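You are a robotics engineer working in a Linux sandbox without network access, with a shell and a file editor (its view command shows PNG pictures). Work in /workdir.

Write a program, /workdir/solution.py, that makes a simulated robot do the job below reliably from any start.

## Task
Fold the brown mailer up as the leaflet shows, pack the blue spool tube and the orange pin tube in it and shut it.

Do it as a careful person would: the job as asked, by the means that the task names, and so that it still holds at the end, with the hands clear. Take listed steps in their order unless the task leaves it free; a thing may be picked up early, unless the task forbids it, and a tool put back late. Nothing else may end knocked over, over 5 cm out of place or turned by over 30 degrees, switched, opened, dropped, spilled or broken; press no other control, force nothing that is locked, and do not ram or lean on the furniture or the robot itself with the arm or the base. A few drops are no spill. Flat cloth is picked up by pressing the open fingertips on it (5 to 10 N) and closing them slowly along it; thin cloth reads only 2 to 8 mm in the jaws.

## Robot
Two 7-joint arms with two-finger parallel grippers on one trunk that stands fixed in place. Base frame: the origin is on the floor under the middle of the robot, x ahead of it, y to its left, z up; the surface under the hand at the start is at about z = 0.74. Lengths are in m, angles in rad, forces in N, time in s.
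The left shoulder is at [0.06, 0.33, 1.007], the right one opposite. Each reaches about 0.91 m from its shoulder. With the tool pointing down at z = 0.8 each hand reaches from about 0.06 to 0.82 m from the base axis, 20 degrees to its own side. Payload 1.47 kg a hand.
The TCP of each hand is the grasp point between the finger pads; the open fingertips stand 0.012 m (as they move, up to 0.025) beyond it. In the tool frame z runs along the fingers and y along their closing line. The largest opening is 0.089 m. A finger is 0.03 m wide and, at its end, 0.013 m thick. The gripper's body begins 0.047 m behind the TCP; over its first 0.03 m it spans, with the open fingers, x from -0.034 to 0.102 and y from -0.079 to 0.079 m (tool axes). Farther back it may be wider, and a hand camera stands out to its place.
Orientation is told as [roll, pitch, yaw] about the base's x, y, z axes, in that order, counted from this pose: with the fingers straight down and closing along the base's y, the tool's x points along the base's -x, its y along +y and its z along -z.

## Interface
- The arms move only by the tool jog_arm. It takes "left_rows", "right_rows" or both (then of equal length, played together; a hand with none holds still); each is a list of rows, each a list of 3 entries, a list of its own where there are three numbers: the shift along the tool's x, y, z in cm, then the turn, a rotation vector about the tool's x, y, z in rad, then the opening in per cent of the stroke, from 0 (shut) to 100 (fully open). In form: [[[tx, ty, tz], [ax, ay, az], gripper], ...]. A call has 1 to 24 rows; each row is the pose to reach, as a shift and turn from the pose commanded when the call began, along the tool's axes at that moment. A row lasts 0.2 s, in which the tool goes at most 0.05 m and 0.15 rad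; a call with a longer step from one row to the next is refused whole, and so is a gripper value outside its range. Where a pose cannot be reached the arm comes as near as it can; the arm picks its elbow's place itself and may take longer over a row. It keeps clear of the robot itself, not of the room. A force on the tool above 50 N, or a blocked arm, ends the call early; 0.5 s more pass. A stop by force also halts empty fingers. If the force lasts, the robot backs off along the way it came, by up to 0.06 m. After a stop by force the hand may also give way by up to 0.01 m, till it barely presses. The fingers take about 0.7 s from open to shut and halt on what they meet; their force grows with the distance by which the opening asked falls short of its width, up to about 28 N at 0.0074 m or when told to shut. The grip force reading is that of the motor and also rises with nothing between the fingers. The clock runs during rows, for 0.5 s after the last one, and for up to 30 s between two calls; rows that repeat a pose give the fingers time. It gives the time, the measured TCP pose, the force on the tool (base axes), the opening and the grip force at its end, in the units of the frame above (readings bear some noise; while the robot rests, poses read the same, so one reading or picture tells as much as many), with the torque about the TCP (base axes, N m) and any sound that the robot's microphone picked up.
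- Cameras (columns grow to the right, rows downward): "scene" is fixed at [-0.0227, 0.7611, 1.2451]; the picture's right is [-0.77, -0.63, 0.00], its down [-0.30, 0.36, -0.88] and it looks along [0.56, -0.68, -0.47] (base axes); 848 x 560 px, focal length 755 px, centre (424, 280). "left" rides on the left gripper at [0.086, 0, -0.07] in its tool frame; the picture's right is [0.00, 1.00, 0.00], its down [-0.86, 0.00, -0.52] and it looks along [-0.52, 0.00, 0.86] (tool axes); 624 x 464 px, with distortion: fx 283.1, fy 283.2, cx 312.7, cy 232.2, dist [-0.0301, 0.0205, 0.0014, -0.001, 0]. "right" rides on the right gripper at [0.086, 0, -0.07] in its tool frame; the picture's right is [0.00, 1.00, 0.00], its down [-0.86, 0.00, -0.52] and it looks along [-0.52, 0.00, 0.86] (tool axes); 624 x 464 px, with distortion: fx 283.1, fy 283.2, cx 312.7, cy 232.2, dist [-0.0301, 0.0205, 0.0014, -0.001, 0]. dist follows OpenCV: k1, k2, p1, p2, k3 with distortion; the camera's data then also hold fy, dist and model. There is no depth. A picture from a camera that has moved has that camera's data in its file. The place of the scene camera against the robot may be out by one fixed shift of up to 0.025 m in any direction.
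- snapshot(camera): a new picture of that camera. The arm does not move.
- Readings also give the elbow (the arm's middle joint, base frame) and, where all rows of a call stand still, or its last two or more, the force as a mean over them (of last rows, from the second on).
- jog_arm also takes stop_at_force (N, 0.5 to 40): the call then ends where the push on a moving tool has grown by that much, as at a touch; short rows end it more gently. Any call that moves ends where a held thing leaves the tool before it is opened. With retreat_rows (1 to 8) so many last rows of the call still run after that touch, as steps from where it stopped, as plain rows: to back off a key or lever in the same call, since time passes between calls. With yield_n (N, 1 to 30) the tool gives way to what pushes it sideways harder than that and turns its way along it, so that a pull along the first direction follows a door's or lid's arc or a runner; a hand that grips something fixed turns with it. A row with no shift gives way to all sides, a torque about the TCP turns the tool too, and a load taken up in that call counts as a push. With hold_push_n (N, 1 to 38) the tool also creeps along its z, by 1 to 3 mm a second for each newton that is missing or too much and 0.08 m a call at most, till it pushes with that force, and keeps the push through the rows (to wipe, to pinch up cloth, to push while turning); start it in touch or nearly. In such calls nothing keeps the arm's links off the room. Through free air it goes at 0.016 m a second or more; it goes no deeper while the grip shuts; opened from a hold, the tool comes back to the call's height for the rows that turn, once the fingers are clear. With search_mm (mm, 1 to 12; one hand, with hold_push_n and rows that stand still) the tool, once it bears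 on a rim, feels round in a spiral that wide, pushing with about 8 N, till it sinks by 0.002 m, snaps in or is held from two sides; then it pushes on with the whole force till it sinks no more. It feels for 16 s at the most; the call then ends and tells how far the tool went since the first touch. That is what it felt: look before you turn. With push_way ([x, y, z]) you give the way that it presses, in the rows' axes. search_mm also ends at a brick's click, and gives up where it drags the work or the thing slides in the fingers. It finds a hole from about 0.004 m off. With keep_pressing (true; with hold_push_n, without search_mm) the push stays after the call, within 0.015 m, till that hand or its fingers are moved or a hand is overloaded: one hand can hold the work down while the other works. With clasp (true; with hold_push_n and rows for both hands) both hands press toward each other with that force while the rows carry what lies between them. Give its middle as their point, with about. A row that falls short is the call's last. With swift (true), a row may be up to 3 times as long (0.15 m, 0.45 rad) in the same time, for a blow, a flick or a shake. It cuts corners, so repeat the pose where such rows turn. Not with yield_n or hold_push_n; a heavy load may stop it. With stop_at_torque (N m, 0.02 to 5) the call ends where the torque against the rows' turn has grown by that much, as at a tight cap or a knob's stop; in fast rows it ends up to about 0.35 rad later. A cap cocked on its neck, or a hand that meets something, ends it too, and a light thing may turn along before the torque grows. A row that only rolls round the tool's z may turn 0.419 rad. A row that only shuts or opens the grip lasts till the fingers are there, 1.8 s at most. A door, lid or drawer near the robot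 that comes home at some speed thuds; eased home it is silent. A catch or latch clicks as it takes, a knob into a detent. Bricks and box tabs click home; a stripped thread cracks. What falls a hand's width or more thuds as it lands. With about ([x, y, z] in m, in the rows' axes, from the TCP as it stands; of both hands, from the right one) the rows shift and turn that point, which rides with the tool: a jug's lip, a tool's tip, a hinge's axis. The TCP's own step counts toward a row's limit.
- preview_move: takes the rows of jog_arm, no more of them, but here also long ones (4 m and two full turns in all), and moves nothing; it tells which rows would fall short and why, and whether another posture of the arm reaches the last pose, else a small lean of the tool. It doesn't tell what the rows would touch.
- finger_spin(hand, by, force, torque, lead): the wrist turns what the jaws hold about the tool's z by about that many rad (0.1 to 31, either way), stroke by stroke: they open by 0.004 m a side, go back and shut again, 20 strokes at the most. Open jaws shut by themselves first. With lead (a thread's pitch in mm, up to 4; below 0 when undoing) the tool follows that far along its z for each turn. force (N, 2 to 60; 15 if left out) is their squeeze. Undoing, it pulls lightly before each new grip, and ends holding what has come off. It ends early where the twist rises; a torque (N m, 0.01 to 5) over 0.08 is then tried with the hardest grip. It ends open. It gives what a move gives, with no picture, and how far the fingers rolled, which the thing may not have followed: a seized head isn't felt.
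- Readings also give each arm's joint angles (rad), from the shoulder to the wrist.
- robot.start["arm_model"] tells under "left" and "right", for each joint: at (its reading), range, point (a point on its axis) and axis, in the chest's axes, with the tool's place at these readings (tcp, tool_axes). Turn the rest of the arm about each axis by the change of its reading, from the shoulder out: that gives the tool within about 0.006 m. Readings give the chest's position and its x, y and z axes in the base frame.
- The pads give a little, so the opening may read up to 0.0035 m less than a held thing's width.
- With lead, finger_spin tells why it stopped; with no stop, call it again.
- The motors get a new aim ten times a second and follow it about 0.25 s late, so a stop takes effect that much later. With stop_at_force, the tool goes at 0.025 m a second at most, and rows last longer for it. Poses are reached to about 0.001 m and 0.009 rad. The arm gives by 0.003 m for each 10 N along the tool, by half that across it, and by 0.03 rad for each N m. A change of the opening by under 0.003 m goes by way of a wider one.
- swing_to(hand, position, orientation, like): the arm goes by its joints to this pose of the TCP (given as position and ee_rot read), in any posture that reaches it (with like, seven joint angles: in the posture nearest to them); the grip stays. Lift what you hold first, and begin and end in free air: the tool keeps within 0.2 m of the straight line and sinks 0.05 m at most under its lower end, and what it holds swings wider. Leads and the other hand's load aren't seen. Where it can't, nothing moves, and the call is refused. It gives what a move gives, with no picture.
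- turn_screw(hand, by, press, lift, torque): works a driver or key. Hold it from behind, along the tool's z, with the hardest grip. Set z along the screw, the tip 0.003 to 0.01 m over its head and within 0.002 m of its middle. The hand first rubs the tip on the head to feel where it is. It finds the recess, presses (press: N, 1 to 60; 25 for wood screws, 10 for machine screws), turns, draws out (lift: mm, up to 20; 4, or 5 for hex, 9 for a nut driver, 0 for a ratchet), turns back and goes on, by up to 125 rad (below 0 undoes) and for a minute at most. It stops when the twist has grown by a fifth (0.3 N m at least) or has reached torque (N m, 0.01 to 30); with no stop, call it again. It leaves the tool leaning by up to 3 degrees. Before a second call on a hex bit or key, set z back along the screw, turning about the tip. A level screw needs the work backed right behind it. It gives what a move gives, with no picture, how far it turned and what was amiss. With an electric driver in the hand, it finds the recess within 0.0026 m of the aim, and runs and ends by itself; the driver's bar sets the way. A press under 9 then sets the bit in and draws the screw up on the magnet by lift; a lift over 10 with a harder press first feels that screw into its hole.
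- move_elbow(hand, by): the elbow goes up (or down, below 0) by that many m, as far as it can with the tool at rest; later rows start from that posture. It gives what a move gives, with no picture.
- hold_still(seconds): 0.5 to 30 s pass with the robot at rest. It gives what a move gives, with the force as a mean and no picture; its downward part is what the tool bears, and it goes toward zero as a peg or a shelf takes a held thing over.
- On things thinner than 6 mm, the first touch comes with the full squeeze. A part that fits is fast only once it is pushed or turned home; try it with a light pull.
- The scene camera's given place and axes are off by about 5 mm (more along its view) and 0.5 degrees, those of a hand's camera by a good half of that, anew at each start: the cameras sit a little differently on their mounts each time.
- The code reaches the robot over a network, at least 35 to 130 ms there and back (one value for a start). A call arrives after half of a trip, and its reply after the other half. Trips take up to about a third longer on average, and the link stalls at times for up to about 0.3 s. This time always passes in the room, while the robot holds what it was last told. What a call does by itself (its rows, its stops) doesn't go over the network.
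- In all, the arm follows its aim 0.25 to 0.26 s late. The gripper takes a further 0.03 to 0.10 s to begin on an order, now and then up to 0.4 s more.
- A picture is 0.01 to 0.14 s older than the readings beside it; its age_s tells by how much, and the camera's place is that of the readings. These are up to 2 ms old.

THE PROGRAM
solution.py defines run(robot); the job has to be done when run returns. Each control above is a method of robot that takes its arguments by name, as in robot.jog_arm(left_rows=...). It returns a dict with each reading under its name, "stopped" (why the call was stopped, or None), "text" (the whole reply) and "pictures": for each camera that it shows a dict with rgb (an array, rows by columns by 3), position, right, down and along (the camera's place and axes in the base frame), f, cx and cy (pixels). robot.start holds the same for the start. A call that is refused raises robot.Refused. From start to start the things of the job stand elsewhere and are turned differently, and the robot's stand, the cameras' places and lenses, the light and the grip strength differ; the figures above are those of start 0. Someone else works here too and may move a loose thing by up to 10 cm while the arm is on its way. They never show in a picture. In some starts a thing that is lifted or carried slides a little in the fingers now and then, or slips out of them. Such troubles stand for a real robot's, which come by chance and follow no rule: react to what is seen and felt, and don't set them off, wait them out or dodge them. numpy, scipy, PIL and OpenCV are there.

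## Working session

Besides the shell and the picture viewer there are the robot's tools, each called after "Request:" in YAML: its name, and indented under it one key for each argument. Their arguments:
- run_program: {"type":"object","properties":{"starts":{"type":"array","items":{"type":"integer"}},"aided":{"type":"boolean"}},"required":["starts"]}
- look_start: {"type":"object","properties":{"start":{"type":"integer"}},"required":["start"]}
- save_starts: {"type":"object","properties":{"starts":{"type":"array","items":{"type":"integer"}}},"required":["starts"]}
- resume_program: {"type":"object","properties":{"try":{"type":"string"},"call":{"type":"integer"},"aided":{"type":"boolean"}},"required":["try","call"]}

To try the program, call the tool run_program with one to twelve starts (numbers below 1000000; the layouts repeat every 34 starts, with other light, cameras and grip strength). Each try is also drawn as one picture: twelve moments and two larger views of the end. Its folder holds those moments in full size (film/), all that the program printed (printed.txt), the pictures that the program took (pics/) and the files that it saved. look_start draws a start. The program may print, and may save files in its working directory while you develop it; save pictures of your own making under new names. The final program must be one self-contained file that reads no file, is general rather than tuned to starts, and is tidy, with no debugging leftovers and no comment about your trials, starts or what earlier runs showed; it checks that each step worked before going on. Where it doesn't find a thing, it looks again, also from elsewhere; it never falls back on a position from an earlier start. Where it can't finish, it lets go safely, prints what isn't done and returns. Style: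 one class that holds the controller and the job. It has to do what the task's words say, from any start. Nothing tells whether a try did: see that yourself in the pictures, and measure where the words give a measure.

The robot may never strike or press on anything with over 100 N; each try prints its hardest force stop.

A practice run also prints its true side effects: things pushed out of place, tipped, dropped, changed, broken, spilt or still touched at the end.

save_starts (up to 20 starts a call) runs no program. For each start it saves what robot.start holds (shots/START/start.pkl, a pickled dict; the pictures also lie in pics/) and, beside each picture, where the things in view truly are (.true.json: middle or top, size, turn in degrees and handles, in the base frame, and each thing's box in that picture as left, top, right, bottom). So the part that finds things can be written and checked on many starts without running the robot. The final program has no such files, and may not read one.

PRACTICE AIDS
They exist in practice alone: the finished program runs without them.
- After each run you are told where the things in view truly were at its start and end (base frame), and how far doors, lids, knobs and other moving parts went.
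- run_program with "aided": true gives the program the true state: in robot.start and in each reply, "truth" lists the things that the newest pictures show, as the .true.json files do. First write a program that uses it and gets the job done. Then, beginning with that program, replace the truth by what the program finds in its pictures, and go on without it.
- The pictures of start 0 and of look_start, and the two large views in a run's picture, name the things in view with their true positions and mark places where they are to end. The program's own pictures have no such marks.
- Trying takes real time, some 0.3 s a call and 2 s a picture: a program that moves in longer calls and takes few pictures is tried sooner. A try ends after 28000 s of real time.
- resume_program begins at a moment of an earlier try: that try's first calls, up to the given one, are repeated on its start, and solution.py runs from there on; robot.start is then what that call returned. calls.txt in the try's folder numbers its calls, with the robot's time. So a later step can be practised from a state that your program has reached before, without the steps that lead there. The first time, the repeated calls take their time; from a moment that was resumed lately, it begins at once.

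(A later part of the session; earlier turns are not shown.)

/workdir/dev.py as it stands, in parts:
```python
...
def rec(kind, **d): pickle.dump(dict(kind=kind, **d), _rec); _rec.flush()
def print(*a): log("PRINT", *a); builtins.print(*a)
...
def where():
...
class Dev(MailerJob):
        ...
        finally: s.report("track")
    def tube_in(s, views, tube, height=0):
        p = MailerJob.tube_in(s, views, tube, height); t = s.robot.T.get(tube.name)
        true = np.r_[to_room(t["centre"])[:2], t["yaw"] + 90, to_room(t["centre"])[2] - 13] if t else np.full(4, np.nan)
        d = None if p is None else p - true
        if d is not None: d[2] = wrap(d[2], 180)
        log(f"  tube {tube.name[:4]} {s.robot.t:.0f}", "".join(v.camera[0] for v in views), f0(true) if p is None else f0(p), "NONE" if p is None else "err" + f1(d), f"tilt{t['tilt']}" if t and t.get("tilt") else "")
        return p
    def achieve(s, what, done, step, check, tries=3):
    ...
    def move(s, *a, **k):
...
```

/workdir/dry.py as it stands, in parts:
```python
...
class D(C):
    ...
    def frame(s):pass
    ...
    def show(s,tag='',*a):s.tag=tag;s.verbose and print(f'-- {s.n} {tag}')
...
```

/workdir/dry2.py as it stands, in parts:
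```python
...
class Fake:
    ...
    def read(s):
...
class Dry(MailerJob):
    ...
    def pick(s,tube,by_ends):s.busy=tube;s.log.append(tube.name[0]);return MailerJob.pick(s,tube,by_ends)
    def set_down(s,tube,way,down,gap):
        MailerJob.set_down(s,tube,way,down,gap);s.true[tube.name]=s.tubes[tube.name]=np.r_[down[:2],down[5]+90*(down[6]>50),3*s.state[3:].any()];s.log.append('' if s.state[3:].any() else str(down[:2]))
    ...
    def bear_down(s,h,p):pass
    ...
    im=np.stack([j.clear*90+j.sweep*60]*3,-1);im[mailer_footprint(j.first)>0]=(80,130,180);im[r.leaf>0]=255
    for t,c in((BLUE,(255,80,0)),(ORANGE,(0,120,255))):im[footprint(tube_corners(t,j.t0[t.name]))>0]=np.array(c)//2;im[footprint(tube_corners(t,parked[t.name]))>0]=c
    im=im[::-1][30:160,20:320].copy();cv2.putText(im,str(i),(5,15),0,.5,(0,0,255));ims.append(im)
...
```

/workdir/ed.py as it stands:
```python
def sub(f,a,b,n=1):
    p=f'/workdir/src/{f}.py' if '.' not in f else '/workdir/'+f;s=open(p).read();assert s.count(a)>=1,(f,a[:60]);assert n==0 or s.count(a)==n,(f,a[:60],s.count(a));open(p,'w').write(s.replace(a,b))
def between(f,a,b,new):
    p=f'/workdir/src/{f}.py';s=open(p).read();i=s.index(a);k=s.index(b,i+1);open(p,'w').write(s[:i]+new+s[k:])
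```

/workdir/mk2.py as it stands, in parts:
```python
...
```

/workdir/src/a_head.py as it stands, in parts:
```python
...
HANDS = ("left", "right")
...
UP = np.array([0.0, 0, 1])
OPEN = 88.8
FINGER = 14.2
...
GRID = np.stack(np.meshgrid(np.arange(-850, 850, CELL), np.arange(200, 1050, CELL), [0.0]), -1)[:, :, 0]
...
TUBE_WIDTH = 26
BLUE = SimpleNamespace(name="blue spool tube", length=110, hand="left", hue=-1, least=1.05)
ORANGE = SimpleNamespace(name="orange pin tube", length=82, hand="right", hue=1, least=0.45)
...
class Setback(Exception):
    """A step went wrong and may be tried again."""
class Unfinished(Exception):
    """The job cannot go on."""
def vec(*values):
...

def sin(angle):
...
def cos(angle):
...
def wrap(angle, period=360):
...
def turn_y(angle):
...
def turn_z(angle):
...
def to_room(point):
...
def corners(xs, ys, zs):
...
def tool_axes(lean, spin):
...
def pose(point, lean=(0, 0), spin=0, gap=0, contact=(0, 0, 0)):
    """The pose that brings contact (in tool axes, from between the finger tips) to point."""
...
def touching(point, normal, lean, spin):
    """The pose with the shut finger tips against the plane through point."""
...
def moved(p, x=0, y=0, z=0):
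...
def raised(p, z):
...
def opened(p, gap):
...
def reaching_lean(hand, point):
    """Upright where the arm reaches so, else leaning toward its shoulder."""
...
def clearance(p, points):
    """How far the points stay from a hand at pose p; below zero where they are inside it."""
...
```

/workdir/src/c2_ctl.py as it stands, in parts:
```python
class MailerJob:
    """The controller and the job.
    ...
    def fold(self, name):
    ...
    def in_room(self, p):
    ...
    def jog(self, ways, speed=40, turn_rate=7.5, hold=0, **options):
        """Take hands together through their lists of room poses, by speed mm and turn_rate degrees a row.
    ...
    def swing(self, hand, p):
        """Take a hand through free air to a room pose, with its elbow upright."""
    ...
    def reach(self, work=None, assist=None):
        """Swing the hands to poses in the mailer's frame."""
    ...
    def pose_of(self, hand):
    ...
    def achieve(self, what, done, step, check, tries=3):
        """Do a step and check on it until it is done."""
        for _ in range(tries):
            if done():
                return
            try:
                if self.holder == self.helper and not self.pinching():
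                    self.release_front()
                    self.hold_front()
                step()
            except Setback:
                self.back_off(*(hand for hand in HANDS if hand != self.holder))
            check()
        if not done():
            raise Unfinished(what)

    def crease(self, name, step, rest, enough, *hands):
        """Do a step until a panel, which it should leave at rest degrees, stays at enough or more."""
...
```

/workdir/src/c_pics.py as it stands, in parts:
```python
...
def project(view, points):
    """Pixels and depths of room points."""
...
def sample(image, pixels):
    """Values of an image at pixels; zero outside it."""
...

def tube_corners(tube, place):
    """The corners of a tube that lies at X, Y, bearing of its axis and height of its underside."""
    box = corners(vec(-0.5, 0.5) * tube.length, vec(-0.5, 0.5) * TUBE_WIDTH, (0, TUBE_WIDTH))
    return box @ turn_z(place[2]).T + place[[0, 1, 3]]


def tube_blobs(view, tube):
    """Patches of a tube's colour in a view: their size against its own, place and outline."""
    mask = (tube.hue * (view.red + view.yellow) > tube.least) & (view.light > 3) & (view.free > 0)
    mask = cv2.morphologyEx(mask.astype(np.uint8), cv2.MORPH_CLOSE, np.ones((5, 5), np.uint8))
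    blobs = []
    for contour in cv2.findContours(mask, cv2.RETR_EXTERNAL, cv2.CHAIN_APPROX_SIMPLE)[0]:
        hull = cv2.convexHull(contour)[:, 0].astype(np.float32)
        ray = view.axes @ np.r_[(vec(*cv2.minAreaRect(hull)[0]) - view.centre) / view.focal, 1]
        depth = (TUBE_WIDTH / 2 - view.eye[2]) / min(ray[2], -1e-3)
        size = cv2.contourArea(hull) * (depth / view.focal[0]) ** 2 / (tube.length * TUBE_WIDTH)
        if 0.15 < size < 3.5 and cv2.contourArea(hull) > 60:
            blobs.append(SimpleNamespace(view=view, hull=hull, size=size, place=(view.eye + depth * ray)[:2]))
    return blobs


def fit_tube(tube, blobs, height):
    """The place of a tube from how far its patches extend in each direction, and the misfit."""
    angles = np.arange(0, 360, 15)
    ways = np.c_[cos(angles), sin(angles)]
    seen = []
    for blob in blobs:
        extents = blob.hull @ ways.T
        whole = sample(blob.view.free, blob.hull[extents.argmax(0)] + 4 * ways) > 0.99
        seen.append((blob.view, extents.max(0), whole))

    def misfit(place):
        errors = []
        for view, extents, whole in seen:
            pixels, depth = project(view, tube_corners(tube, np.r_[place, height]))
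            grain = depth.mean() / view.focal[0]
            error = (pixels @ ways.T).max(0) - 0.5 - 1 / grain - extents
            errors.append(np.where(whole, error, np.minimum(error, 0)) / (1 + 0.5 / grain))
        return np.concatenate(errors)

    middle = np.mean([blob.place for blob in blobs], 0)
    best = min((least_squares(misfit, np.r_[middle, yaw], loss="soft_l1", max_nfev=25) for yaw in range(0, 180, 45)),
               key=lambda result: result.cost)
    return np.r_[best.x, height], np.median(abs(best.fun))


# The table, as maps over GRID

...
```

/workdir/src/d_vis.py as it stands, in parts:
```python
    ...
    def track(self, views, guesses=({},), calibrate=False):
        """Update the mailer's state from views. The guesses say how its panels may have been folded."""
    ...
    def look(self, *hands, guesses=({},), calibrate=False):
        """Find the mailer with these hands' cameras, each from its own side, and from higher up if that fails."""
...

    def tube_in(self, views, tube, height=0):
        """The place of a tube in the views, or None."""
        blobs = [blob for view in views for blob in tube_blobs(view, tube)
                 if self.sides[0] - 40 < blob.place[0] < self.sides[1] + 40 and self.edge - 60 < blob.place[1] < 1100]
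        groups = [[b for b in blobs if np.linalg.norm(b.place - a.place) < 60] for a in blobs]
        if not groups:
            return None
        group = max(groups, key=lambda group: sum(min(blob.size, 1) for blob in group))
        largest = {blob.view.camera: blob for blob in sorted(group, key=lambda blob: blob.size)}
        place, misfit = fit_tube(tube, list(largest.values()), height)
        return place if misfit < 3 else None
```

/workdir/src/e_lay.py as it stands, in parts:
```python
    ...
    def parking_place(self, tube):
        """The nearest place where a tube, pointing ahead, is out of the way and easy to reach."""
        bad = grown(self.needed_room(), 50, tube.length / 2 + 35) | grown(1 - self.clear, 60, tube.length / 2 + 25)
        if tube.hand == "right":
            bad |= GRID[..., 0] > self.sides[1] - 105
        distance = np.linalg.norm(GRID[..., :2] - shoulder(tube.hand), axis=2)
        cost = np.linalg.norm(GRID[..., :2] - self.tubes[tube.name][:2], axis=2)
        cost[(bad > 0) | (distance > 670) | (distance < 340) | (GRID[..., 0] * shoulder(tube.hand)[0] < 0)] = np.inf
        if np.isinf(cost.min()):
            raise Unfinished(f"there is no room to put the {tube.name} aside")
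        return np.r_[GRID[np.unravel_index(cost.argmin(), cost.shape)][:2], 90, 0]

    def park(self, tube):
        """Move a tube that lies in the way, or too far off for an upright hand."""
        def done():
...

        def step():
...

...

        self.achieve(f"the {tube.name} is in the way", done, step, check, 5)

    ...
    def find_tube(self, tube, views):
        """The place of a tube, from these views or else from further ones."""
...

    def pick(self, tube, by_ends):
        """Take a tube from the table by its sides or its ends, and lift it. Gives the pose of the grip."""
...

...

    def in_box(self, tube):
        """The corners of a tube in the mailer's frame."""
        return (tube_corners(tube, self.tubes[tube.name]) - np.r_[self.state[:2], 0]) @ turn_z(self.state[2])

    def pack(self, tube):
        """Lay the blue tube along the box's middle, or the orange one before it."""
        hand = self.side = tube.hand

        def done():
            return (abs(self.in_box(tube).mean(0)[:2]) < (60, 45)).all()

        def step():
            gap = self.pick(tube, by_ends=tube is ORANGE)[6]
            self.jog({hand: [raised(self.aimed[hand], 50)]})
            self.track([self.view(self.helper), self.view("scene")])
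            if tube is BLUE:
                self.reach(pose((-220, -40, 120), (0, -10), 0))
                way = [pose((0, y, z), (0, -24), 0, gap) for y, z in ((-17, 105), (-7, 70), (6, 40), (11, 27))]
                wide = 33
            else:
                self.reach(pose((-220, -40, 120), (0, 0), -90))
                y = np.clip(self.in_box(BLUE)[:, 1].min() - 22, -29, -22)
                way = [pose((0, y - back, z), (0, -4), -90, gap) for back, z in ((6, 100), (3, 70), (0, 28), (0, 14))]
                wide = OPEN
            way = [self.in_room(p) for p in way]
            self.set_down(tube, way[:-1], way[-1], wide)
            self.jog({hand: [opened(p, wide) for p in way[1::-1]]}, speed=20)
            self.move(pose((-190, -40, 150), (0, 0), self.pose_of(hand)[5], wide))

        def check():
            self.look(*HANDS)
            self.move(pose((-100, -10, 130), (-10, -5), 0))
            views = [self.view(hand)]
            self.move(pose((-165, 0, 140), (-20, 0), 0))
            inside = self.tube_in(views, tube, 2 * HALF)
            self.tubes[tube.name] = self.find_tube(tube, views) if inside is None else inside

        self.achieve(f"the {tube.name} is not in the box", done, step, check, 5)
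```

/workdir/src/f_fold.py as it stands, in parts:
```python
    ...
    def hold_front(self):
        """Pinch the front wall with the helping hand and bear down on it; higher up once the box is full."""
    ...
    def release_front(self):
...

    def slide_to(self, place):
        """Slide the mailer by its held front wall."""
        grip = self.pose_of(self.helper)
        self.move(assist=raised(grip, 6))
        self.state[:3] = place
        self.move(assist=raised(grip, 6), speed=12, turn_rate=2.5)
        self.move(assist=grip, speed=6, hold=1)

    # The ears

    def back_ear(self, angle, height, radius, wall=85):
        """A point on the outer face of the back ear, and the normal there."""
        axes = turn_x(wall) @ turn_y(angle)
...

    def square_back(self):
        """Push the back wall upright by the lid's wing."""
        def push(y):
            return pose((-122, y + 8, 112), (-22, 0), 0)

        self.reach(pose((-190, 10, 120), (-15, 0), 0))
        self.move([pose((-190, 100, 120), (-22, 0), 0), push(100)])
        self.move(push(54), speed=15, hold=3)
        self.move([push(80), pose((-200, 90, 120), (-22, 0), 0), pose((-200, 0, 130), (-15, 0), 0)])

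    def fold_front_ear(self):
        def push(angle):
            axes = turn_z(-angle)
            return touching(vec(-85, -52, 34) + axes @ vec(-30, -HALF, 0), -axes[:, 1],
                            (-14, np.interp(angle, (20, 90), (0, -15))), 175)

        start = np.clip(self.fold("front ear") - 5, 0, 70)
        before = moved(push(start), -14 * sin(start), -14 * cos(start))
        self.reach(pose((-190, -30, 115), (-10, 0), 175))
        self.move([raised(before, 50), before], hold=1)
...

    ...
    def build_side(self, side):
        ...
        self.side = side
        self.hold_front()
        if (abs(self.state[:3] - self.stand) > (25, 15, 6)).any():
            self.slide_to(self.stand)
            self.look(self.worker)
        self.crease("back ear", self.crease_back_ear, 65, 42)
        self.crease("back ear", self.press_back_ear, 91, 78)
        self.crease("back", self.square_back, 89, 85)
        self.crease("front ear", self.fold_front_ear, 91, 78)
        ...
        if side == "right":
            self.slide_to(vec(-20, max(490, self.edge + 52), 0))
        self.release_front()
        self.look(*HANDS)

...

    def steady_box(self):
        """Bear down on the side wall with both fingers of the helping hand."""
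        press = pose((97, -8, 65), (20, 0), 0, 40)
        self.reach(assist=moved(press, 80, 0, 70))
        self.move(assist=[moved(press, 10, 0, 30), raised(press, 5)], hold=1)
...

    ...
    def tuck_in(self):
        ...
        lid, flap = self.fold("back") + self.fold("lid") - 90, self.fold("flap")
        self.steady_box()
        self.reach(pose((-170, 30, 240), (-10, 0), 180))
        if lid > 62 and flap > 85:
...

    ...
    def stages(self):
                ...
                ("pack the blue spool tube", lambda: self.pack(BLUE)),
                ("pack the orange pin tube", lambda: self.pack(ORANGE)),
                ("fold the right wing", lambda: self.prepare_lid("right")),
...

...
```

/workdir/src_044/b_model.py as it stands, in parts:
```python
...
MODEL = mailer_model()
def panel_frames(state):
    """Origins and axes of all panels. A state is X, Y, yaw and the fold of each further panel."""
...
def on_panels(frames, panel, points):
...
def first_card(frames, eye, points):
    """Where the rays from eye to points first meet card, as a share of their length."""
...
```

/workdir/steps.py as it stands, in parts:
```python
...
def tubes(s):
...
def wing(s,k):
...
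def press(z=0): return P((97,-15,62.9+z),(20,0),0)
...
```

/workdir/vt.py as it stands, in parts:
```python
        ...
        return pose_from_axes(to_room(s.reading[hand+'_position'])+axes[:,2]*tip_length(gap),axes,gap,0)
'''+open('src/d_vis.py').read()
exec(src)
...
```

```bash
cd /workdir; cp -r src src_049; python3 - <<'E'
from ed import *
between('c_pics','def tube_corners(tube, place):','def tube_blobs','''def tube_points(tube, place):
    """Five cross sections of a tube. Its place is X, Y, bearing, height of its lowest point and slope."""
    side = vec(-0.5, 0.5) * TUBE_WIDTH
    box = corners(np.linspace(-0.5, 0.5, 5) * tube.length, side, side) @ (turn_z(place[2]) @ turn_y(place[4])).T
    return box + (place[0], place[1], place[3] - box[:, 2].min())


''')
between('c_pics','def fit_tube(','# The table, as maps','''def fit_tube(tube, blobs, frames, perched):
    """The place of a tube from how far its patches extend in each direction, and the misfit.

    The tube lies flat on the table, unless it may be perched in or on the mailer.
    """
    angles = np.arange(0, 360, 15)
    ways = np.c_[cos(angles), sin(angles)]

    def misfit(values):
        place = np.r_[values, 0, 0][:5]
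        points = tube_points(tube, place)
        errors = [[min(place[3], 0), place[3] / 8, place[4] / 12]]
        for blob in blobs:
            view = blob.view
            pixels, depth = project(view, points)
            grain = depth.mean() / view.focal[0]
            error = pixels @ ways.T - 0.5 - 1 / grain - (blob.hull @ ways.T).max(0)
            seen = (sample(view.free, pixels) > 0.99) & (first_card(frames, view.eye, points) > 0.97)
            errors.append(np.where(seen[:, None], error, np.minimum(error, 0)).max(0) / (1 + 0.5 / grain))
        return np.concatenate(errors)

    def best_of(starts):
        return min((least_squares(misfit, start, loss="soft_l1", max_nfev=25) for start in starts),
                   key=lambda result: result.cost)

    middle = np.mean([blob.place for blob in blobs], 0)
    best = best_of(np.r_[middle, yaw] for yaw in range(0, 180, 45))
    if perched:
        best = best_of(np.r_[best.x, height, slope] for height, slope in ((3, 0), (29, 0), (3, 45), (3, -45)))
    return np.r_[best.x, 0, 0][:5], np.median(abs(best.fun))


''')
s=open('src/d_vis.py').read();i=s.index('    def tube_in(')
open('src/d_vis.py','w').write(s[:i]+'''    def tube_in(self, views, tube, perched=False):
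        """The place of a tube in the views, or None."""
        blobs = [blob for view in views for blob in tube_blobs(view, tube)
                 if self.sides[0] - 40 < blob.place[0] < self.sides[1] + 40 and self.edge - 60 < blob.place[1] < 1100]
        groups = [[b for b in blobs if np.linalg.norm(b.place - a.place) < 60 + 50 * perched] for a in blobs]
        if not groups:
            return None
        group = max(groups, key=lambda group: sum(min(blob.size, 1) for blob in group))
        largest = {id(blob.view): blob for blob in sorted(group, key=lambda blob: blob.size)}
        place, misfit = fit_tube(tube, list(largest.values()), panel_frames(self.state), perched)
        return place if misfit < 3 else None
''')
sub('e_lay','tube_corners','tube_points',0)
sub('e_lay','''        cost = np.linalg.norm(GRID[..., :2] - self.tubes[tube.name][:2], axis=2)
''','''        cost = np.linalg.norm(GRID[..., :2] - self.tubes[tube.name][:2], axis=2)
        cost += 2 * np.maximum(0, self.edge + 130 - GRID[..., 1])
''')
sub('e_lay','return np.r_[GRID[np.unravel_index(cost.argmin(), cost.shape)][:2], 90, 0]','return GRID[np.unravel_index(cost.argmin(), cost.shape)]')
sub('e_lay','is in the way", done, step, check, 5)','is in the way", done, step, check, 7)')
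between('e_lay','    def pick(self','    def set_down','''    def grip(self, tube, by_ends, gap, back=0):
        """The room pose that takes a tube by its sides or its ends, drawn back by so much along the fingers."""
        place, easy = self.tubes[tube.name], 53 if tube.hand == "left" else 127
        lean = reaching_lean(tube.hand, place)
        spin = easy + wrap(place[2] + 90 * by_ends - easy, 180)
        axes = tool_axes(lean, spin)
        height = max(10, 6 + FINGER * abs(axes[2, 0]) + (gap / 2 + 7) * abs(axes[2, 1]))
        return pose(np.r_[place[:2], 13] + axes[:, 2] * ((height - 13) / axes[2, 2] - back), lean, spin, gap)

    def hemmed_in(self, tube, by_ends):
        """Whether the mailer is in the way of the hand that would take a tube."""
        edges = on_panels(panel_frames(self.state), MODEL.edge_panel, MODEL.edge)
        return min(clearance(self.grip(tube, by_ends, OPEN, back), edges[edges[:, 2] > 10]) for back in (0, 50, 100)) < 8

    def pick(self, tube, by_ends):
        """Take a tube from the table by its sides or its ends, and lift it. Gives the pose of the grip."""
        hand, width, wide = (tube.hand, tube.length, OPEN) if by_ends else (tube.hand, TUBE_WIDTH, 55)

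        def above(distance):
            return self.grip(tube, by_ends, wide, distance)

        for distance in (120, 55, 55, 55):
            before = self.tubes[tube.name]
            if distance > 100 or np.linalg.norm((above(distance) - self.aimed[hand])[:6]) > 90:
                self.swing(hand, above(120))
            self.jog({hand: [above(distance)]}, hold=1)
            self.tubes[tube.name] = self.find_tube(tube, [self.view(hand)])
            if self.fold("back") > 60 and self.hemmed_in(tube, by_ends):
                raise Setback("the box is in the way")
            if distance < 100 and np.linalg.norm(self.tubes[tube.name][:2] - before[:2]) < 6:
                break
        self.jog({hand: [above(26)]}, hold=1)
        self.jog({hand: [above(0)]}, stop_at_force=8)
        self.jog({hand: [self.grip(tube, by_ends, width - 8)]}, speed=4, hold=4)
        if abs(self.gap(hand) - width) > 4:
            raise Setback("the grip missed")
        held = self.aimed[hand]
        self.jog({hand: [raised(held, 65)]}, speed=20)
        return held

''')
s=open('src/e_lay.py').read();i=s.index('    def in_box(')
open('src/e_lay.py','w').write(s[:i]+'''    def in_box(self, tube):
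        """Points on a tube's edges, in the mailer's frame."""
        return (tube_points(tube, self.tubes[tube.name]) - np.r_[self.state[:2], 0]) @ turn_z(self.state[2])

    def inside(self, tube):
        return (abs(self.in_box(tube).mean(0)[:2]) < (84, 50)).all()

    def berth(self, tube):
        """The y at which a tube is to lie across the box: the blue one behind, the orange one before it."""
        return 11 if tube is BLUE else np.clip(self.in_box(BLUE)[:, 1].min() - 22, -27, -22)

    def stowed(self, tube):
        """Whether a tube leaves room for the lid, its wings and its flap, and for the tube that is to follow."""
        points = self.in_box(tube)
        return (abs(points[:, 0]).max() < 73 and points[:, 1].min() > (-44 if self.inside(ORANGE) else -13)
                and points[:, 1].max() < 56 and points[:, 2].max() < 58)

    def lay_in(self, tube):
        """Carry a tube from the table into the box."""
        gap, y = self.pick(tube, by_ends=tube is ORANGE)[6], self.berth(tube)
        self.track([self.view(self.helper), self.view("scene")])
        if tube is BLUE:
            lean, spin, wide = (0, -24), 0, 33
            way = [(-245, 15, 80), (-165, -8, 100), (0, -17, 100), (0, -7, 70), (0, 6, 40), (0, y, 27)]
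        else:
            lean, spin, wide = (0, -4), -90, OPEN
            way = [(-245, 5, 80), (-185, -22, 95), (0, y - 4, 95), (0, y - 3, 70), (0, y, 28), (0, y, 14)]
        way = [self.in_room(pose(point, lean, spin, gap)) for point in way]
        self.swing(tube.hand, way[0])
        self.carry(tube, way[1:3], 40)
        self.set_down(tube, way[3:5], way[5], wide)
        self.jog({tube.hand: [opened(p, wide) for p in way[3:1:-1]]}, speed=20)
        self.move(pose((-190, -40, 150), (0, 0), spin, wide))

    def make_room(self, tube):
        """Slide the box away from a tube that lies too close to it to be taken."""
        x = self.tubes[tube.name][0]
        self.side = "left" if x < self.stand[0] else "right"
        self.hold_front()
        self.slide_to(vec(x + 250 * np.sign(self.stand[0] - x), self.stand[1], 0))
        self.release_front()

    def settle(self, tube):
        """Tip a tube that fell into the box off the wall, or slide it to its berth under a finger."""
        axis = self.in_box(tube).reshape(5, 4, 3).mean(1)
        axis = axis[axis[:, 0].argsort()]
        berth = corners(np.linspace(-0.5, 0.5, 5) * tube.length, (self.berth(tube),), (16,))
        off = np.linalg.norm(axis - berth, axis=1)
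        self.side = "left" if off[0] - off[-1] > 0.2 * axis[2, 0] else "right"
        if self.side == "right":
            axis = axis[::-1] * (-1, 1, 1)

        def finger(x, y, z):
            return touching((x, y, z), UP, (-8, -np.clip(0.55 * (y + 20), 0, 28)), -90)

        self.steady_box(pose((92, -36, 63), (28, -8), 0))
        self.reach(pose((-190, -30, 150), (-8, 0), -90))
        if axis[0, 2] > 52:
            y = np.clip(axis[0, 1], -36, 25)
            start = finger(min(axis[0, 0], -90) - 35, y, 66)
            self.move([raised(start, 60), start], hold=1)
            self.move(finger(-52, y, 66), speed=8, hold=1)
        else:
            x, y, z = np.clip(axis[1] + 13 * UP, (-48, -29, 29), (0, 28, 65))
            self.move([finger(-60, y, 120), finger(x, y, 100), finger(x, y, z + 14)], hold=1)
            self.move(finger(x, y, z - 2), speed=4, hold=2)
            self.bear_down(self.worker, 8)
            self.move(moved(self.pose_of(self.worker), *1.2 * (berth[1] - axis[1])[:2]), speed=4, hold=2)
        self.move(raised(self.pose_of(self.worker), 80), speed=20)
        self.move(pose((-190, -30, 150), (-8, 0), -90), [raised(self.pose_of(self.helper), 40), pose((200, -40, 150))])

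    def pack(self, tube):
        """Get a tube into its berth from wherever it lies."""
        def step():
            self.side = tube.hand
            if self.inside(tube):
                self.settle(tube)
            elif self.hemmed_in(tube, by_ends=tube is ORANGE):
                self.make_room(tube)
            else:
                self.lay_in(tube)

        def check():
            self.side = tube.hand
            views = self.look(*HANDS)
            self.move(pose((-100, -15, 130), (-10, -8), 0))
            views.append(self.view(tube.hand))
            self.move(self.outlook)
            for other in (BLUE, ORANGE):
                place = self.tube_in(views, other, True) if other is tube or self.inside(other) else None
                if place is not None:
                    self.tubes[other.name] = place
                elif other is tube:
                    self.tubes[tube.name] = self.find_tube(tube, views)

        self.achieve(f"the {tube.name} does not lie in the box", lambda: self.stowed(tube), step, check, 9)
''')
between('e_lay','    def set_down','        try:','''    def carry(self, tube, way, speed):
        """Take a held tube along a way of room poses."""
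        self.jog({tube.hand: way}, speed=speed, hold=1)
        if self.gap(tube.hand) < way[-1][6] + 3:
            raise Setback("the tube slipped out")

    def set_down(self, tube, way, down, gap):
        """Lower a held tube along a way of room poses until it is down, and open to gap."""
        hand = tube.hand
        self.carry(tube, way, 20)
''')
between('f_fold','    def slide_to(self','    # The ears','''    def slide_to(self, place):
        """Slide the mailer by its held front wall, unless it stands about there."""
        if (abs(self.state[:3] - place) < (25, 15, 6)).all():
            return
        grip = self.pose_of(self.helper)
        self.move(assist=raised(grip, 6))
        self.state[:3] = place
        self.move(assist=raised(grip, 6), speed=12, turn_rate=2.5)
        self.move(assist=grip, speed=6, hold=1)
        self.look(self.worker)

''')
sub('f_fold','''        if (abs(self.state[:3] - self.stand) > (25, 15, 6)).any():
            self.slide_to(self.stand)
            self.look(self.worker)
''','''        self.slide_to(self.stand)
''')
sub('f_fold','''            self.slide_to(vec(-20, max(490, self.edge + 52), 0))
''','''            self.stand = vec(-20, max(490, self.edge + 100), 0)
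            self.slide_to(self.stand)
''')
sub('f_fold','''        self.hold_front()
        if side == "left":''','''        self.hold_front()
        self.slide_to(self.stand)
        if side == "left":''')
between('f_fold','    def steady_box','        self.reach(assist=moved(press, 80','''    def steady_box(self, press):
        """Bear down on the side wall with the helping hand, at the pose press."""
''')
sub('f_fold','        self.steady_box()\n','        self.steady_box(pose((97, -8, 65), (20, 0), 0, 40))\n')
between('f_fold','    def square_back','    def fold_front_ear','''    def square_back(self):
        """Push the back wall by the lid's wing until it is upright, yet leaves the side panel room to pass the wing."""
        def wall():
            return self.fold("back") + max(0, self.fold("lid"))

        def push(y):
            return pose((-122, y, 112), (-22, 0), 0)

        for _ in range(2):
            if self.fold("back") >= 85 and wall() < 92.5:
                return
            start, end = (108, 62) if wall() < 90 else (10, 43)
            self.reach(pose((-190, 10, 120), (-15, 0), 0))
            self.move([moved(push(start), -68, 0, 8), push(start)])
            self.move(push(end), speed=15, hold=3)
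            self.move([push((start + end) / 2), moved(push(start), -78, 0, 8), pose((-200, 0, 130), (-15, 0), 0)])
            self.look(self.worker, guesses=({"back": 88},))

''')
sub('f_fold','self.crease("back", self.square_back, 89, 85)','self.square_back()',2)
sub('f_fold','''("pack the orange pin tube", lambda: self.pack(ORANGE)),''','''("pack the orange pin tube", lambda: [self.pack(tube) for tube in (ORANGE, BLUE)]),''')
sub('dev.py','def tube_in(s, views, tube, height=0):\n        p = MailerJob.tube_in(s, views, tube, height)','def tube_in(s, views, tube, perched=False):\n        rec("tube", t=s.robot.t, keys=[v.key for v in views], name=tube.name, perched=perched, state=s.state.copy(), mounts=s.mounts.copy(), true=s.robot.T.get(tube.name))\n        p = MailerJob.tube_in(s, views, tube, perched)')
sub('dev.py','to_room(t["centre"])[2] - 13] if t else np.full(4, np.nan)','to_room(t["centre"])[2] - 13, 0] if t else np.full(5, np.nan)')
E
cat dry2.py t13.py | head -120
```

```text
"""dry2.py full|lay starts... : the real program against a kinematic stand-in"""
import sys,build,tr,geo,pickle
exec(build.source())
np.set_printoptions(precision=0,suppress=True,linewidth=200)
c1={};exec(open('core1.py').read().replace("_f=open('log.txt','w')","").replace("_q=open('q.txt','w')",""),c1)
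EDGE={i:390 for i in(2,7,11,13,24,30)};EDGE.update({i:440 for i in(3,6,9,10,20,21,23,26,29,31,33)});EDGE.update({0:295,15:295,16:295,18:270,26:416,3:420})
WALL=[480,635,645,645,485,490,545,640,635,685,535,690,635,590,630,535,535,540,635,685,690,540,585,590,700,590,640,625,650,500,645,630,635,595]
SHORT=dict(zip(MODEL.names[1:],'fw bw lid tuck lfe lbe lw lo lt li rfe rbe rw ro rt ri'.split()))
def segd(a,b,c,d):
    u=np.linspace(0,1,8)[:,None];return np.linalg.norm((a+(b-a)*u)[:,None]-(c+(d-c)*u)[None],axis=2).min()
class Fake:
    class Refused(Exception):pass
    def __init__(s,i):
        s.start=tr.start(i);s.i=i;s.q={h:np.array(s.start[h+'_joint angles']) for h in HANDS};s.t=0;s.notes={}
        s.p={h:(np.array(s.start[h+'_position']),TOOL_DOWN.copy()) for h in HANDS};s.g={h:OPEN for h in HANDS}
    def read(s):
        r={'stopped':None,'text':'','t':s.t}
        for h in HANDS:r.update({h+'_position':s.p[h][0],h+'_ee_rot':Rotation.from_matrix(s.p[h][1]@TOOL_DOWN).as_euler('xyz'),h+'_finger_gap':s.g[h]/1000,h+'_joint angles':s.q[h],h+'_wrist_force':np.zeros(3)})
        return r
    def note(s,k,v,mx=False):
        f=sys._getframe();n=[]
        while f:
            if f.f_code.co_filename=='<string>' and f.f_code.co_name not in('jog','move','swing','reach','achieve','crease','<lambda>','run','bring'):n.append(f'{f.f_code.co_name}:{f.f_lineno}')
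            f=f.f_back
        d=s.notes.setdefault((n+['survey'])[0]+(' R' if s.job.side=='right' else ''),{});d[k]=(max if mx else min)(d.get(k,v),v)
    def check(s,hands,box):
        J={h:forward(h,s.q[h]) for h in HANDS};ps={h:(to_room(J[h][0]),TO_ROOM@J[h][1],s.g[h]/.888) for h in HANDS};job=s.job
        for h in hands:
            m=np.minimum(s.q[h]-JOINT_LOW,JOINT_HIGH-s.q[h]);j=m.argmin()
            if m[j]<.15:s.note(f'{h[0]}q{j+1}',round(m[j],2))
            P=geo.hpts(ps[h]);x=max(-1000*J[h][2][3:,1].min()+65,P[:,0].max())
            if WALL[s.i]-x<25:s.note(h[0]+'wall',round(WALL[s.i]-x))
            if job.clear is not None:
                Q=P-np.c_[0*P[:,0],np.minimum(P[:,2],265)*.73-15,0*P[:,0]];Q=Q[Q[:,2]<280];c=((Q[:,:2]-GRID[0,0,:2])/CELL).astype(int).clip(0,(339,169))
                if s.leaf[c[:,1],c[:,0]].any():s.note(h[0]+'LEAF',1)
            for t in (BLUE,ORANGE):
                if t.name in job.tubes and not(h==t.hand and job.busy is t):
                    pl=job.tubes[t.name];Q=(P-np.r_[pl[:2],13])@turn_z(pl[2]);d=(abs(Q)-(t.length/2,13,13)).max(1).min()
                    if d<15 and pl[3]==0:s.note(h[0]+t.name[:4],round(d))
            if box and P[:,2].min()<8:s.note(h[0]+'LOW',round(P[:,2].min()))
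            if job.state[3:].any() or box:
                M=turn_z(-job.state[2]);p=(M@(ps[h][0]-np.r_[job.state[:2],0]),M@ps[h][1],ps[h][2]);A={SHORT[n]:a for n,a in zip(MODEL.names[1:],job.state[3:])}
                if box and job.state[3:].any():
                    for d,n,part in geo.clear(p,A,lim=10)[:1]:s.note(f'{h[0]}-{n}-{part}',d)
        if np.linalg.norm(ps['left'][0]-ps['right'][0])<300:
            d=geo.hh(ps['left'],ps['right'])
            if d[0]<12:s.note('hh',round(d[0]))
        A,B=J['left'][2],J['right'][2];d=min(segd(A[i],A[k],B[j],B[l]) for i,k in((3,4),(5,6)) for j,l in((3,4),(5,6)))
        if d<.125:s.note('arms',round(d,2))
    def jog_arm(s,left_rows=None,right_rows=None,**kw):
        R={h:r for h,r in(('left',left_rows),('right',right_rows)) if r};p0=dict(s.p);n=len(left_rows or right_rows);assert n<=24;last=dict(p0)
        for i in range(n):
            for h,r in R.items():
                new=(p0[h][0]+p0[h][1]@r[i][0]/100,p0[h][1]@Rotation.from_rotvec(r[i][1]).as_matrix())
                assert np.linalg.norm(new[0]-s.p[h][0])<.05 and Rotation.from_matrix(new[1]@s.p[h][1].T).magnitude()<.15
                s.p[h]=new;s.g[h]=r[i][2]*.888
            if i==n-1 or any(np.linalg.norm(s.p[h][0]-last[h][0])>.025 or abs(s.p[h][1]-last[h][1]).max()>.15 for h in R):
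                for h in R:
                    s.q[h],e=c1['ik'](h,*s.p[h],s.q[h],k=0,n=10)
                    if e>.002:s.note(h[0]+'REACH',round(e*1000),True)
                last=dict(s.p);s.check(R,False)
        s.t+=n*.2+.6;return s.read()
    def swing_to(s,hand,position,orientation,like):
        q0=s.q[hand];s.p[hand]=(np.array(position),Rotation.from_euler('xyz',orientation).as_matrix()@TOOL_DOWN)
        e=np.linalg.norm(forward(hand,like)[0]-position)
        if e>.002:s.note(hand[0]+'REACH',round(e*1000),True)
        if abs(q0[2])>.8 and s.t>9:s.note(hand[0]+'drift',round(q0[2],2));s.note('q',str(np.round(q0*100))+str(s.job.state[3:]))
        for u in np.linspace(0,1,9)[1:]:s.q[hand]=q0+(np.array(like)-q0)*u;s.check([hand],True)
        s.t+=1.5+abs(like-q0).max();return s.read()
    def hold_still(s,seconds):s.t+=seconds;return s.read()
class Dry(MailerJob):
    busy=None;n=0
    def view(s,camera,picture=None): return MailerJob.view(s,camera,picture) if picture else None
    def survey(s):
        i=s.robot.i;T=tr.things(i);st,s.mounts=pickle.load(open('flatfit.pkl','rb'))[i];s.state=st*np.r_[1,1,1,np.zeros(16)]
        vs=[s.view(c,s.robot.start['pictures'][c]) for c in CAMERAS];s.true={t.name:np.r_[tr.pose(T[t.name]),0] for t in(BLUE,ORANGE)}
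        xs,ys=GRID[0,:,0],GRID[:,0,1];rect=((GRID[...,0]<WALL[i])&(GRID[...,0]>WALL[i]-1200)&(GRID[...,1]>EDGE.get(i,340))).astype('u1')
        seen=np.any([sample(v.free,project(v,GRID)[0])>.9 for v in vs],0);tab=cells_showing(vs,*TABLE_TINT)
        non=rect&seen&(1-tab)&(1-(cells_showing(vs,0,0)&grown(mailer_footprint(s.state),5,5)))&(GRID[...,1]>640)
        non=cv2.morphologyEx(non.astype('u1'),cv2.MORPH_OPEN,np.ones((9,21),'u1'));s.robot.leaf=leaf=np.maximum.accumulate(non&(abs(GRID[...,0]-WALL[i]+620)<260),0)
        global cells_showing_
        old=cells_showing;globals()['cells_showing']=lambda v,r,y:(rect&(1-leaf))*np.uint8(r<0)
        s.map_table(0,0);globals()['cells_showing']=old
        s.bring({"left":pose((-200,470,300),(0,10),-90),"right":pose((200,470,300),(0,10),270)})
        x,y=np.clip(s.state[:2],(-120,480),(120,600))
        s.bring({"left":pose((x-150,y,220),spin=90),"right":pose((x+150,y,220),spin=90)})
        s.log=[f'{i} home{s.home[:2]}'];s.sweep=s.needed_room();s.first=s.state.copy();s.t0=dict(s.true)
    def tube_in(s,views,tube,height=0):return s.true[tube.name]
    def track(s,views,guesses=({},),calibrate=False):pass
    def look(s,*hands,guesses=({},),calibrate=False):
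        for n,a in guesses[0].items():s.state[s.panel(n)+2]=a
        MailerJob.look(s,*hands)
    def gap(s,h):
        g=MailerJob.gap(s,h);return max(g,3) if not s.busy else g+8*(abs(g-18)<1 or abs(g-74)<1)
    def pick(s,tube,by_ends):s.busy=tube;s.log.append(tube.name[0]);return MailerJob.pick(s,tube,by_ends)
    def set_down(s,tube,way,down,gap):
        MailerJob.set_down(s,tube,way,down,gap);s.true[tube.name]=s.tubes[tube.name]=np.r_[down[:2],down[5]+90*(down[6]>50),3*s.state[3:].any()];s.log.append('' if s.state[3:].any() else str(down[:2]))
    def achieve(s,*a):MailerJob.achieve(s,*a);s.busy=None
    def bear_down(s,h,p):pass
    def rake(s):s.log.append('rake');MailerJob.rake(s);s.log.append(str(s.state[:3]))
    def drag(s):s.n+=1;MailerJob.drag(s)
ims=[]
for i in map(int,sys.argv[2:]):
    r=Fake(i);j=r.job=Dry(r);st=j.stages()
    try:
        for k,(n,f) in enumerate(st):
            if sys.argv[1]=='lay' and k==2:j.state[3:]=90;j.state[5:7]=0;j.state[[9,15]]=0;j.state[:2]=(-20,490);j.move(*(opened(j.pose_of(h),0) for h in HANDS));j.look(*HANDS)
            if k==2:parked=dict(j.tubes)
            if sys.argv[1]=='full' or k in(0,1,5,6):f()
    except Unfinished as e:print('UNFINISHED',e);parked=dict(j.tubes)
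    print(*j.log,'drags',j.n,'t',round(r.t),'LEAF-SWEPT' if (j.sweep&r.leaf).any() else '')
    for k,v in r.notes.items():print('   ',k,' '.join(f'{a}={b}' for a,b in v.items()))
    im=np.stack([j.clear*90+j.sweep*60]*3,-1);im[mailer_footprint(j.first)>0]=(80,130,180);im[r.leaf>0]=255
    for t,c in((BLUE,(255,80,0)),(ORANGE,(0,120,255))):im[footprint(tube_corners(t,j.t0[t.name]))>0]=np.array(c)//2;im[footprint(tube_corners(t,parked[t.name]))>0]=c
    im=im[::-1][30:160,20:320].copy();cv2.putText(im,str(i),(5,15),0,.5,(0,0,255));ims.append(im)
while len(ims)%5:ims.append(0*im)
cv2.imwrite(f'view/d{sys.argv[2]}.png',np.vstack([np.hstack(ims[k:k+5]) for k in range(0,len(ims),5)]))
import build,geo
exec(build.source())
np.set_printoptions(precision=0,suppress=True,linewidth=200)
```

```bash
cd /workdir; python3 - <<'E'
from ed import *
sub('e_lay','''        self.slide_to(vec(x + 250 * np.sign(self.stand[0] - x), self.stand[1], 0))
        self.release_front()
''','''        try:
            self.slide_to(vec(x + 250 * np.sign(self.stand[0] - x), self.stand[1], 0))
        finally:
            self.release_front()
''')
sub('c2_ctl','''        """Do a step and check on it until it is done."""''','''        """Do a step and check on it until it is done. What says why the job ends without it, if it does."""''')
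sub('c2_ctl','''        if not done():
            raise Unfinished(what)''','''        if what and not done():
            raise Unfinished(what)''')
between('f_fold','        for _ in range(2):\n            if self.fold("back") >= 85','    def fold_front_ear','''        def step():
            start, end = (108, 62) if wall() < 90 else (10, 43)
            self.reach(pose((-190, 10, 120), (-15, 0), 0))
            self.move([moved(push(start), -68, 0, 8), push(start)])
            self.move(push(end), speed=15, hold=3)
            self.move([push((start + end) / 2), moved(push(start), -78, 0, 8), pose((-200, 0, 130), (-15, 0), 0)])

        self.achieve(None, lambda: self.fold("back") >= 85 and wall() < 92.5, step,
                     lambda: self.look(self.worker, guesses=({"back": 88},)), 2)

''')
sub('dry2.py','tube_corners','tube_points',0)
sub('dry2.py',"np.r_[tr.pose(T[t.name]),0]","np.r_[tr.pose(T[t.name]),0,0]")
sub('dry2.py',"3*s.state[3:].any()]","3*s.state[3:].any(),0]")
sub('dry2.py',"s.check(R,False)","s.check(R,s.job.watch)")
sub('dry2.py',"busy=None;n=0","busy=None;n=0;watch=False")
sub('dry2.py',"j.state[:2]=(-20,490);","j.stand=vec(-20,max(490,j.edge+100),0);j.state[:3]=j.stand;")
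sub('dry2.py',"            if sys.argv[1]=='full' or k in(0,1,5,6):f()\n","""            j.watch=sys.argv[1]=='box' and k>4
            if sys.argv[1]=='full' or k in(0,1,5,6):f()
        if sys.argv[1]=='box':
            for t,pl in ((BLUE,(-24,0,0,3,0)),(BLUE,(20,-35,5,3,0)),(BLUE,(-50,-10,0,3,45)),(ORANGE,(55,-25,0,3,-50)),(ORANGE,(0,-37,0,3,0)),(ORANGE,(38,-30,10,3,0)),(BLUE,(-22,35,0,3,0))):
                j.tubes[t.name]=vec(*pl)+np.r_[j.state[:2],0,0,0];j.busy=t;r.notes={};j.settle(t);j.look(*HANDS);print(pl,j.side,r.notes)
            r.notes={};j.tubes[BLUE.name]=vec(-20,j.state[1]+11,0,3,0)
            for x in (-140,140):
                j.tubes[ORANGE.name]=vec(x-20,j.state[1],0,0,0);j.busy=None;print(j.hemmed_in(ORANGE,True));j.make_room(ORANGE);j.look(*HANDS);print(j.state[:3],j.hemmed_in(ORANGE,True))
""")
sub('dry2.py',"if sys.argv[1]=='lay' and k==2","if sys.argv[1]!='full' and k==2")
E
python3 dry2.py box 6 2>&1 | cut -c1-330
```

```text
Traceback (most recent call last):
  File "/workdir/dry2.py", line 110, in <module>
    if sys.argv[1]=='full' or k in(0,1,5,6):f()
                                            ~^^
  File "<string>", line 1608, in <lambda>
  File "<string>", line 1198, in pack
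  File "/workdir/dry2.py", line 98, in achieve
    def achieve(s,*a):MailerJob.achieve(s,*a);s.busy=None
                      ~~~~~~~~~~~~~~~~~^^^^^^
  File "<string>", line 692, in achieve
  File "<string>", line 1189, in check
AttributeError: 'NoneType' object has no attribute 'append'
```

```bash
cd /workdir; sed -i 's/        MailerJob.look(s,\*hands)/        return MailerJob.look(s,*hands)/' dry2.py; python3 dry2.py box 6 2>&1 | cut -c1-400; sed -n 1,12p build.py
```

```text
(-24, 0, 0, 3, 0) left {'steady_box:1541': {'r-ro-tip': np.float64(6.0)}, 'steady_box:1542': {'r-ro-tip': np.float64(-3.6)}, 'settle:1159': {'lq7': np.float64(0.01)}, 'settle:1167': {'lq7': np.float64(0.08)}, 'settle:1168': {'l-li-finger': np.float64(3.4)}, 'settle:1170': {'l-lid-motor': np.float64(-0.6)}, 'settle:1171': {'l-tuck-motor': np.float64(-0.7)}, 'settle:1172': {'r-ro-tip': np.float64(3.
(20, -35, 5, 3, 0) left {'steady_box:1541': {'r-ro-tip': np.float64(6.0)}, 'steady_box:1542': {'r-ro-tip': np.float64(-3.6)}, 'settle:1159': {'lq7': np.float64(0.01)}, 'settle:1167': {'lq7': np.float64(0.07), 'l-fw-tip': np.float64(6.8)}, 'settle:1168': {'l-fw-tip': np.float64(6.8)}, 'settle:1170': {'l-lid-motor': np.float64(-4.4), 'l-tuck-wrist': np.float64(-12.8), 'l-tuck-body': np.float64(-17.1
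(-50, -10, 0, 3, 45) left {'steady_box:1541': {'r-ro-tip': np.float64(6.0)}, 'steady_box:1542': {'r-ro-tip': np.float64(-3.6)}, 'settle:1159': {'lq7': np.float64(0.01)}, 'settle:1163': {'lq7': np.float64(0.07)}, 'settle:1164': {'l-lo-tip': np.float64(5.6), 'l-lt-tip': np.float64(7.0)}, 'settle:1172': {'r-ro-tip': np.float64(5.1), 'lq7': np.float64(0.0)}}
(55, -25, 0, 3, -50) right {'steady_box:1541 R': {'l-lo-tip': np.float64(6.0)}, 'steady_box:1542 R': {'l-lo-tip': np.float64(-3.6)}, 'settle:1159 R': {'rq7': np.float64(0.09)}, 'settle:1164 R': {'r-ro-tip': np.float64(6.0), 'r-ri-tip': np.float64(7.5)}, 'settle:1172 R': {'l-lo-tip': np.float64(5.1), 'rq7': np.float64(0.09)}}
(0, -37, 0, 3, 0) right {'steady_box:1541 R': {'l-lo-tip': np.float64(6.0)}, 'steady_box:1542 R': {'l-lo-tip': np.float64(-3.6)}, 'settle:1159 R': {'rq7': np.float64(0.09)}, 'settle:1167 R': {'r-fw-tip': np.float64(6.8)}, 'settle:1168 R': {'r-fw-tip': np.float64(6.8)}, 'settle:1170 R': {'r-lid-motor': np.float64(9.0)}, 'settle:1171 R': {'r-lid-motor': np.float64(9.0), 'r-tuck-motor': np.float64(9.
(38, -30, 10, 3, 0) right {'steady_box:1541 R': {'l-lo-tip': np.float64(6.0)}, 'steady_box:1542 R': {'l-lo-tip': np.float64(-3.6)}, 'settle:1159 R': {'rq7': np.float64(0.09)}, 'settle:1167 R': {'r-fw-tip': np.float64(9.4)}, 'settle:1168 R': {'r-ri-finger': np.float64(3.9)}, 'settle:1170 R': {'r-fw-tip': np.float64(8.7)}, 'settle:1171 R': {'r-fw-tip': np.float64(8.7)}, 'settle:1172 R': {'l-lo-tip':
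(-22, 35, 0, 3, 0) left {'steady_box:1541': {'r-ro-tip': np.float64(6.0)}, 'steady_box:1542': {'r-ro-tip': np.float64(-3.6)}, 'settle:1159': {'lq7': np.float64(0.01)}, 'settle:1167': {'lq7': np.float64(0.08), 'l-lid-tip': np.float64(6.6), 'l-bw-tip': np.float64(6.6)}, 'settle:1168': {'l-li-finger': np.float64(1.6)}, 'settle:1172': {'r-ro-tip': np.float64(3.3), 'r-rt-tip': np.float64(9.9), 'lq7': n
True
[ 90. 542.   0.] False
True
[-130.  542.    0.] False
6 home[-40. 482.] b [-345.  715.] o [190. 715.] b  o  drags 2 t 393 
    step:1305 r-fw-tip=-1.5
    step:1308 r-fw-tip=-1.5
    slide_to:1326 r-fw-tip=-1.5
    slide_to:1328 r-fw-tip=-1.5
    slide_to:1329 r-fw-tip=-1.5
    step:1304 R loran=12
    step:1305 R l-fw-tip=-1.5
    step:1308 R l-fw-tip=-1.5
    slide_to:1326 R l-fw-tip=-1.5
    slide_to:1328 R l-ro-finger=-7.8 l-fw-tip=-1.5
    slide_to:1329 R l-fw-tip=-1.5
def source(): return ''.join(open(f'/workdir/src/{n}.py').read() for n in('a_head','b_model','c_pics','c2_ctl','d_vis','e_lay','f_fold'))
```

```bash
cd /workdir; python3 - <<'E'
from ed import *
sub('e_lay','''            return touching((x, y, z), UP, (-8, -np.clip(0.55 * (y + 20), 0, 28)), -90)
''','''            return touching((x, y, z), UP, (-6, -np.clip(0.55 * (max(y, berth[0, 1]) + 26), 0, 30)), -75)
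''')
sub('e_lay','pose((-190, -30, 150), (-8, 0), -90)','pose((-190, -30, 150), (-8, 0), -75)',2)
sub('dry2.py',"        if sys.argv[1]=='box':\n","        if sys.argv[1]=='box':\n            show(r)\n")
sub('dry2.py',"print(pl,j.side,r.notes)","print(pl,j.side);show(r)")
sub('dry2.py',"ims=[]\nfor i","def show(r):\n    print('   ',*(k+' '+' '.join(f'{a}={b}' for a,b in v.items() if 'tip' not in a or b<0 and '-fw-' not in a)+';' for k,v in r.notes.items() if any('tip' not in a or b<0 and '-fw-' not in a for a,b in v.items()) and 'steady' not in k))\nims=[]\nfor i")
sub('dry2.py',"    for k,v in r.notes.items():print('   ',k,' '.join(f'{a}={b}' for a,b in v.items()))","    show(r)")
E
python3 dry2.py box 6 2>&1 | cut -c1-500 & python3 dry2.py full 9 2>&1 | cut -c1-900 > /tmp/b.txt; wait; cat /tmp/b.txt
```

```text
    carry:1086 l-lid-knuckle=3.8; set_down:1095 l-lid-knuckle=-1.2; set_down:1099 l-fw-finger=-5.0; lay_in:1132 l-fw-finger=8.2; lay_in:1129 R rq7=0.15; set_down:1099 R r-li-finger=7.1;
(-24, 0, 0, 3, 0) left
    settle:1168 l-lt-finger=5.1;
(20, -35, 5, 3, 0) left
    settle:1168 l-fw-finger=-7.4; settle:1170 l-lid-motor=-0.2; settle:1171 l-tuck-motor=0.8;
(-50, -10, 0, 3, 45) left
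   
(55, -25, 0, 3, -50) right
   
(0, -37, 0, 3, 0) right
    settle:1168 R r-fw-finger=1.7; settle:1170 R r-lid-motor=4.1; settle:1171 R r-tuck-motor=4.0; settle:1172 R r-tuck-motor=8.1;
(38, -30, 10, 3, 0) right
    settle:1167 R r-fw-finger=5.3; settle:1168 R r-rt-finger=2.3; settle:1170 R r-fw-finger=2.8;
(-22, 35, 0, 3, 0) left
    settle:1168 l-lt-finger=5.4; settle:1170 l-fw-finger=6.4;
True
[ 90. 542.   0.] False
True
[-130.  542.    0.] False
6 home[-40. 482.] b [-345.  715.] o [190. 715.] b  o  drags 2 t 390 
    step:1304 R loran=12; slide_to:1328 R l-ro-finger=-7.8;
9 home[-40. 482.] b [-280.  715.] o [410. 725.] b  o  drags 3 t 626 
    crease_back:1224 hh=5 arms=0.11; lay_in:1129 R rq7=0.15;
```

```bash
cd /workdir; python3 - <<'E'
from ed import *
sub('e_lay','0.55 * (max(y, berth[0, 1]) + 26)','0.55 * (y + 26)')
sub('e_lay','''            self.move(moved(self.pose_of(self.worker), *1.2 * (berth[1] - axis[1])[:2]), speed=4, hold=2)
''','''            dx, dy, _ = 1.15 * (berth[1] - axis[1])
            self.move(self.pose_of(self.worker) + finger(x + dx, y + dy, z) - finger(x, y, z), speed=4, hold=2)
''')
E
python3 mk2.py watch=tuck_in; python3 -c "
import ast;ast.parse(open('solution.py').read())"; python3 -m pyflakes solution.py 2>/dev/null | head
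```

```text
(no output)
```

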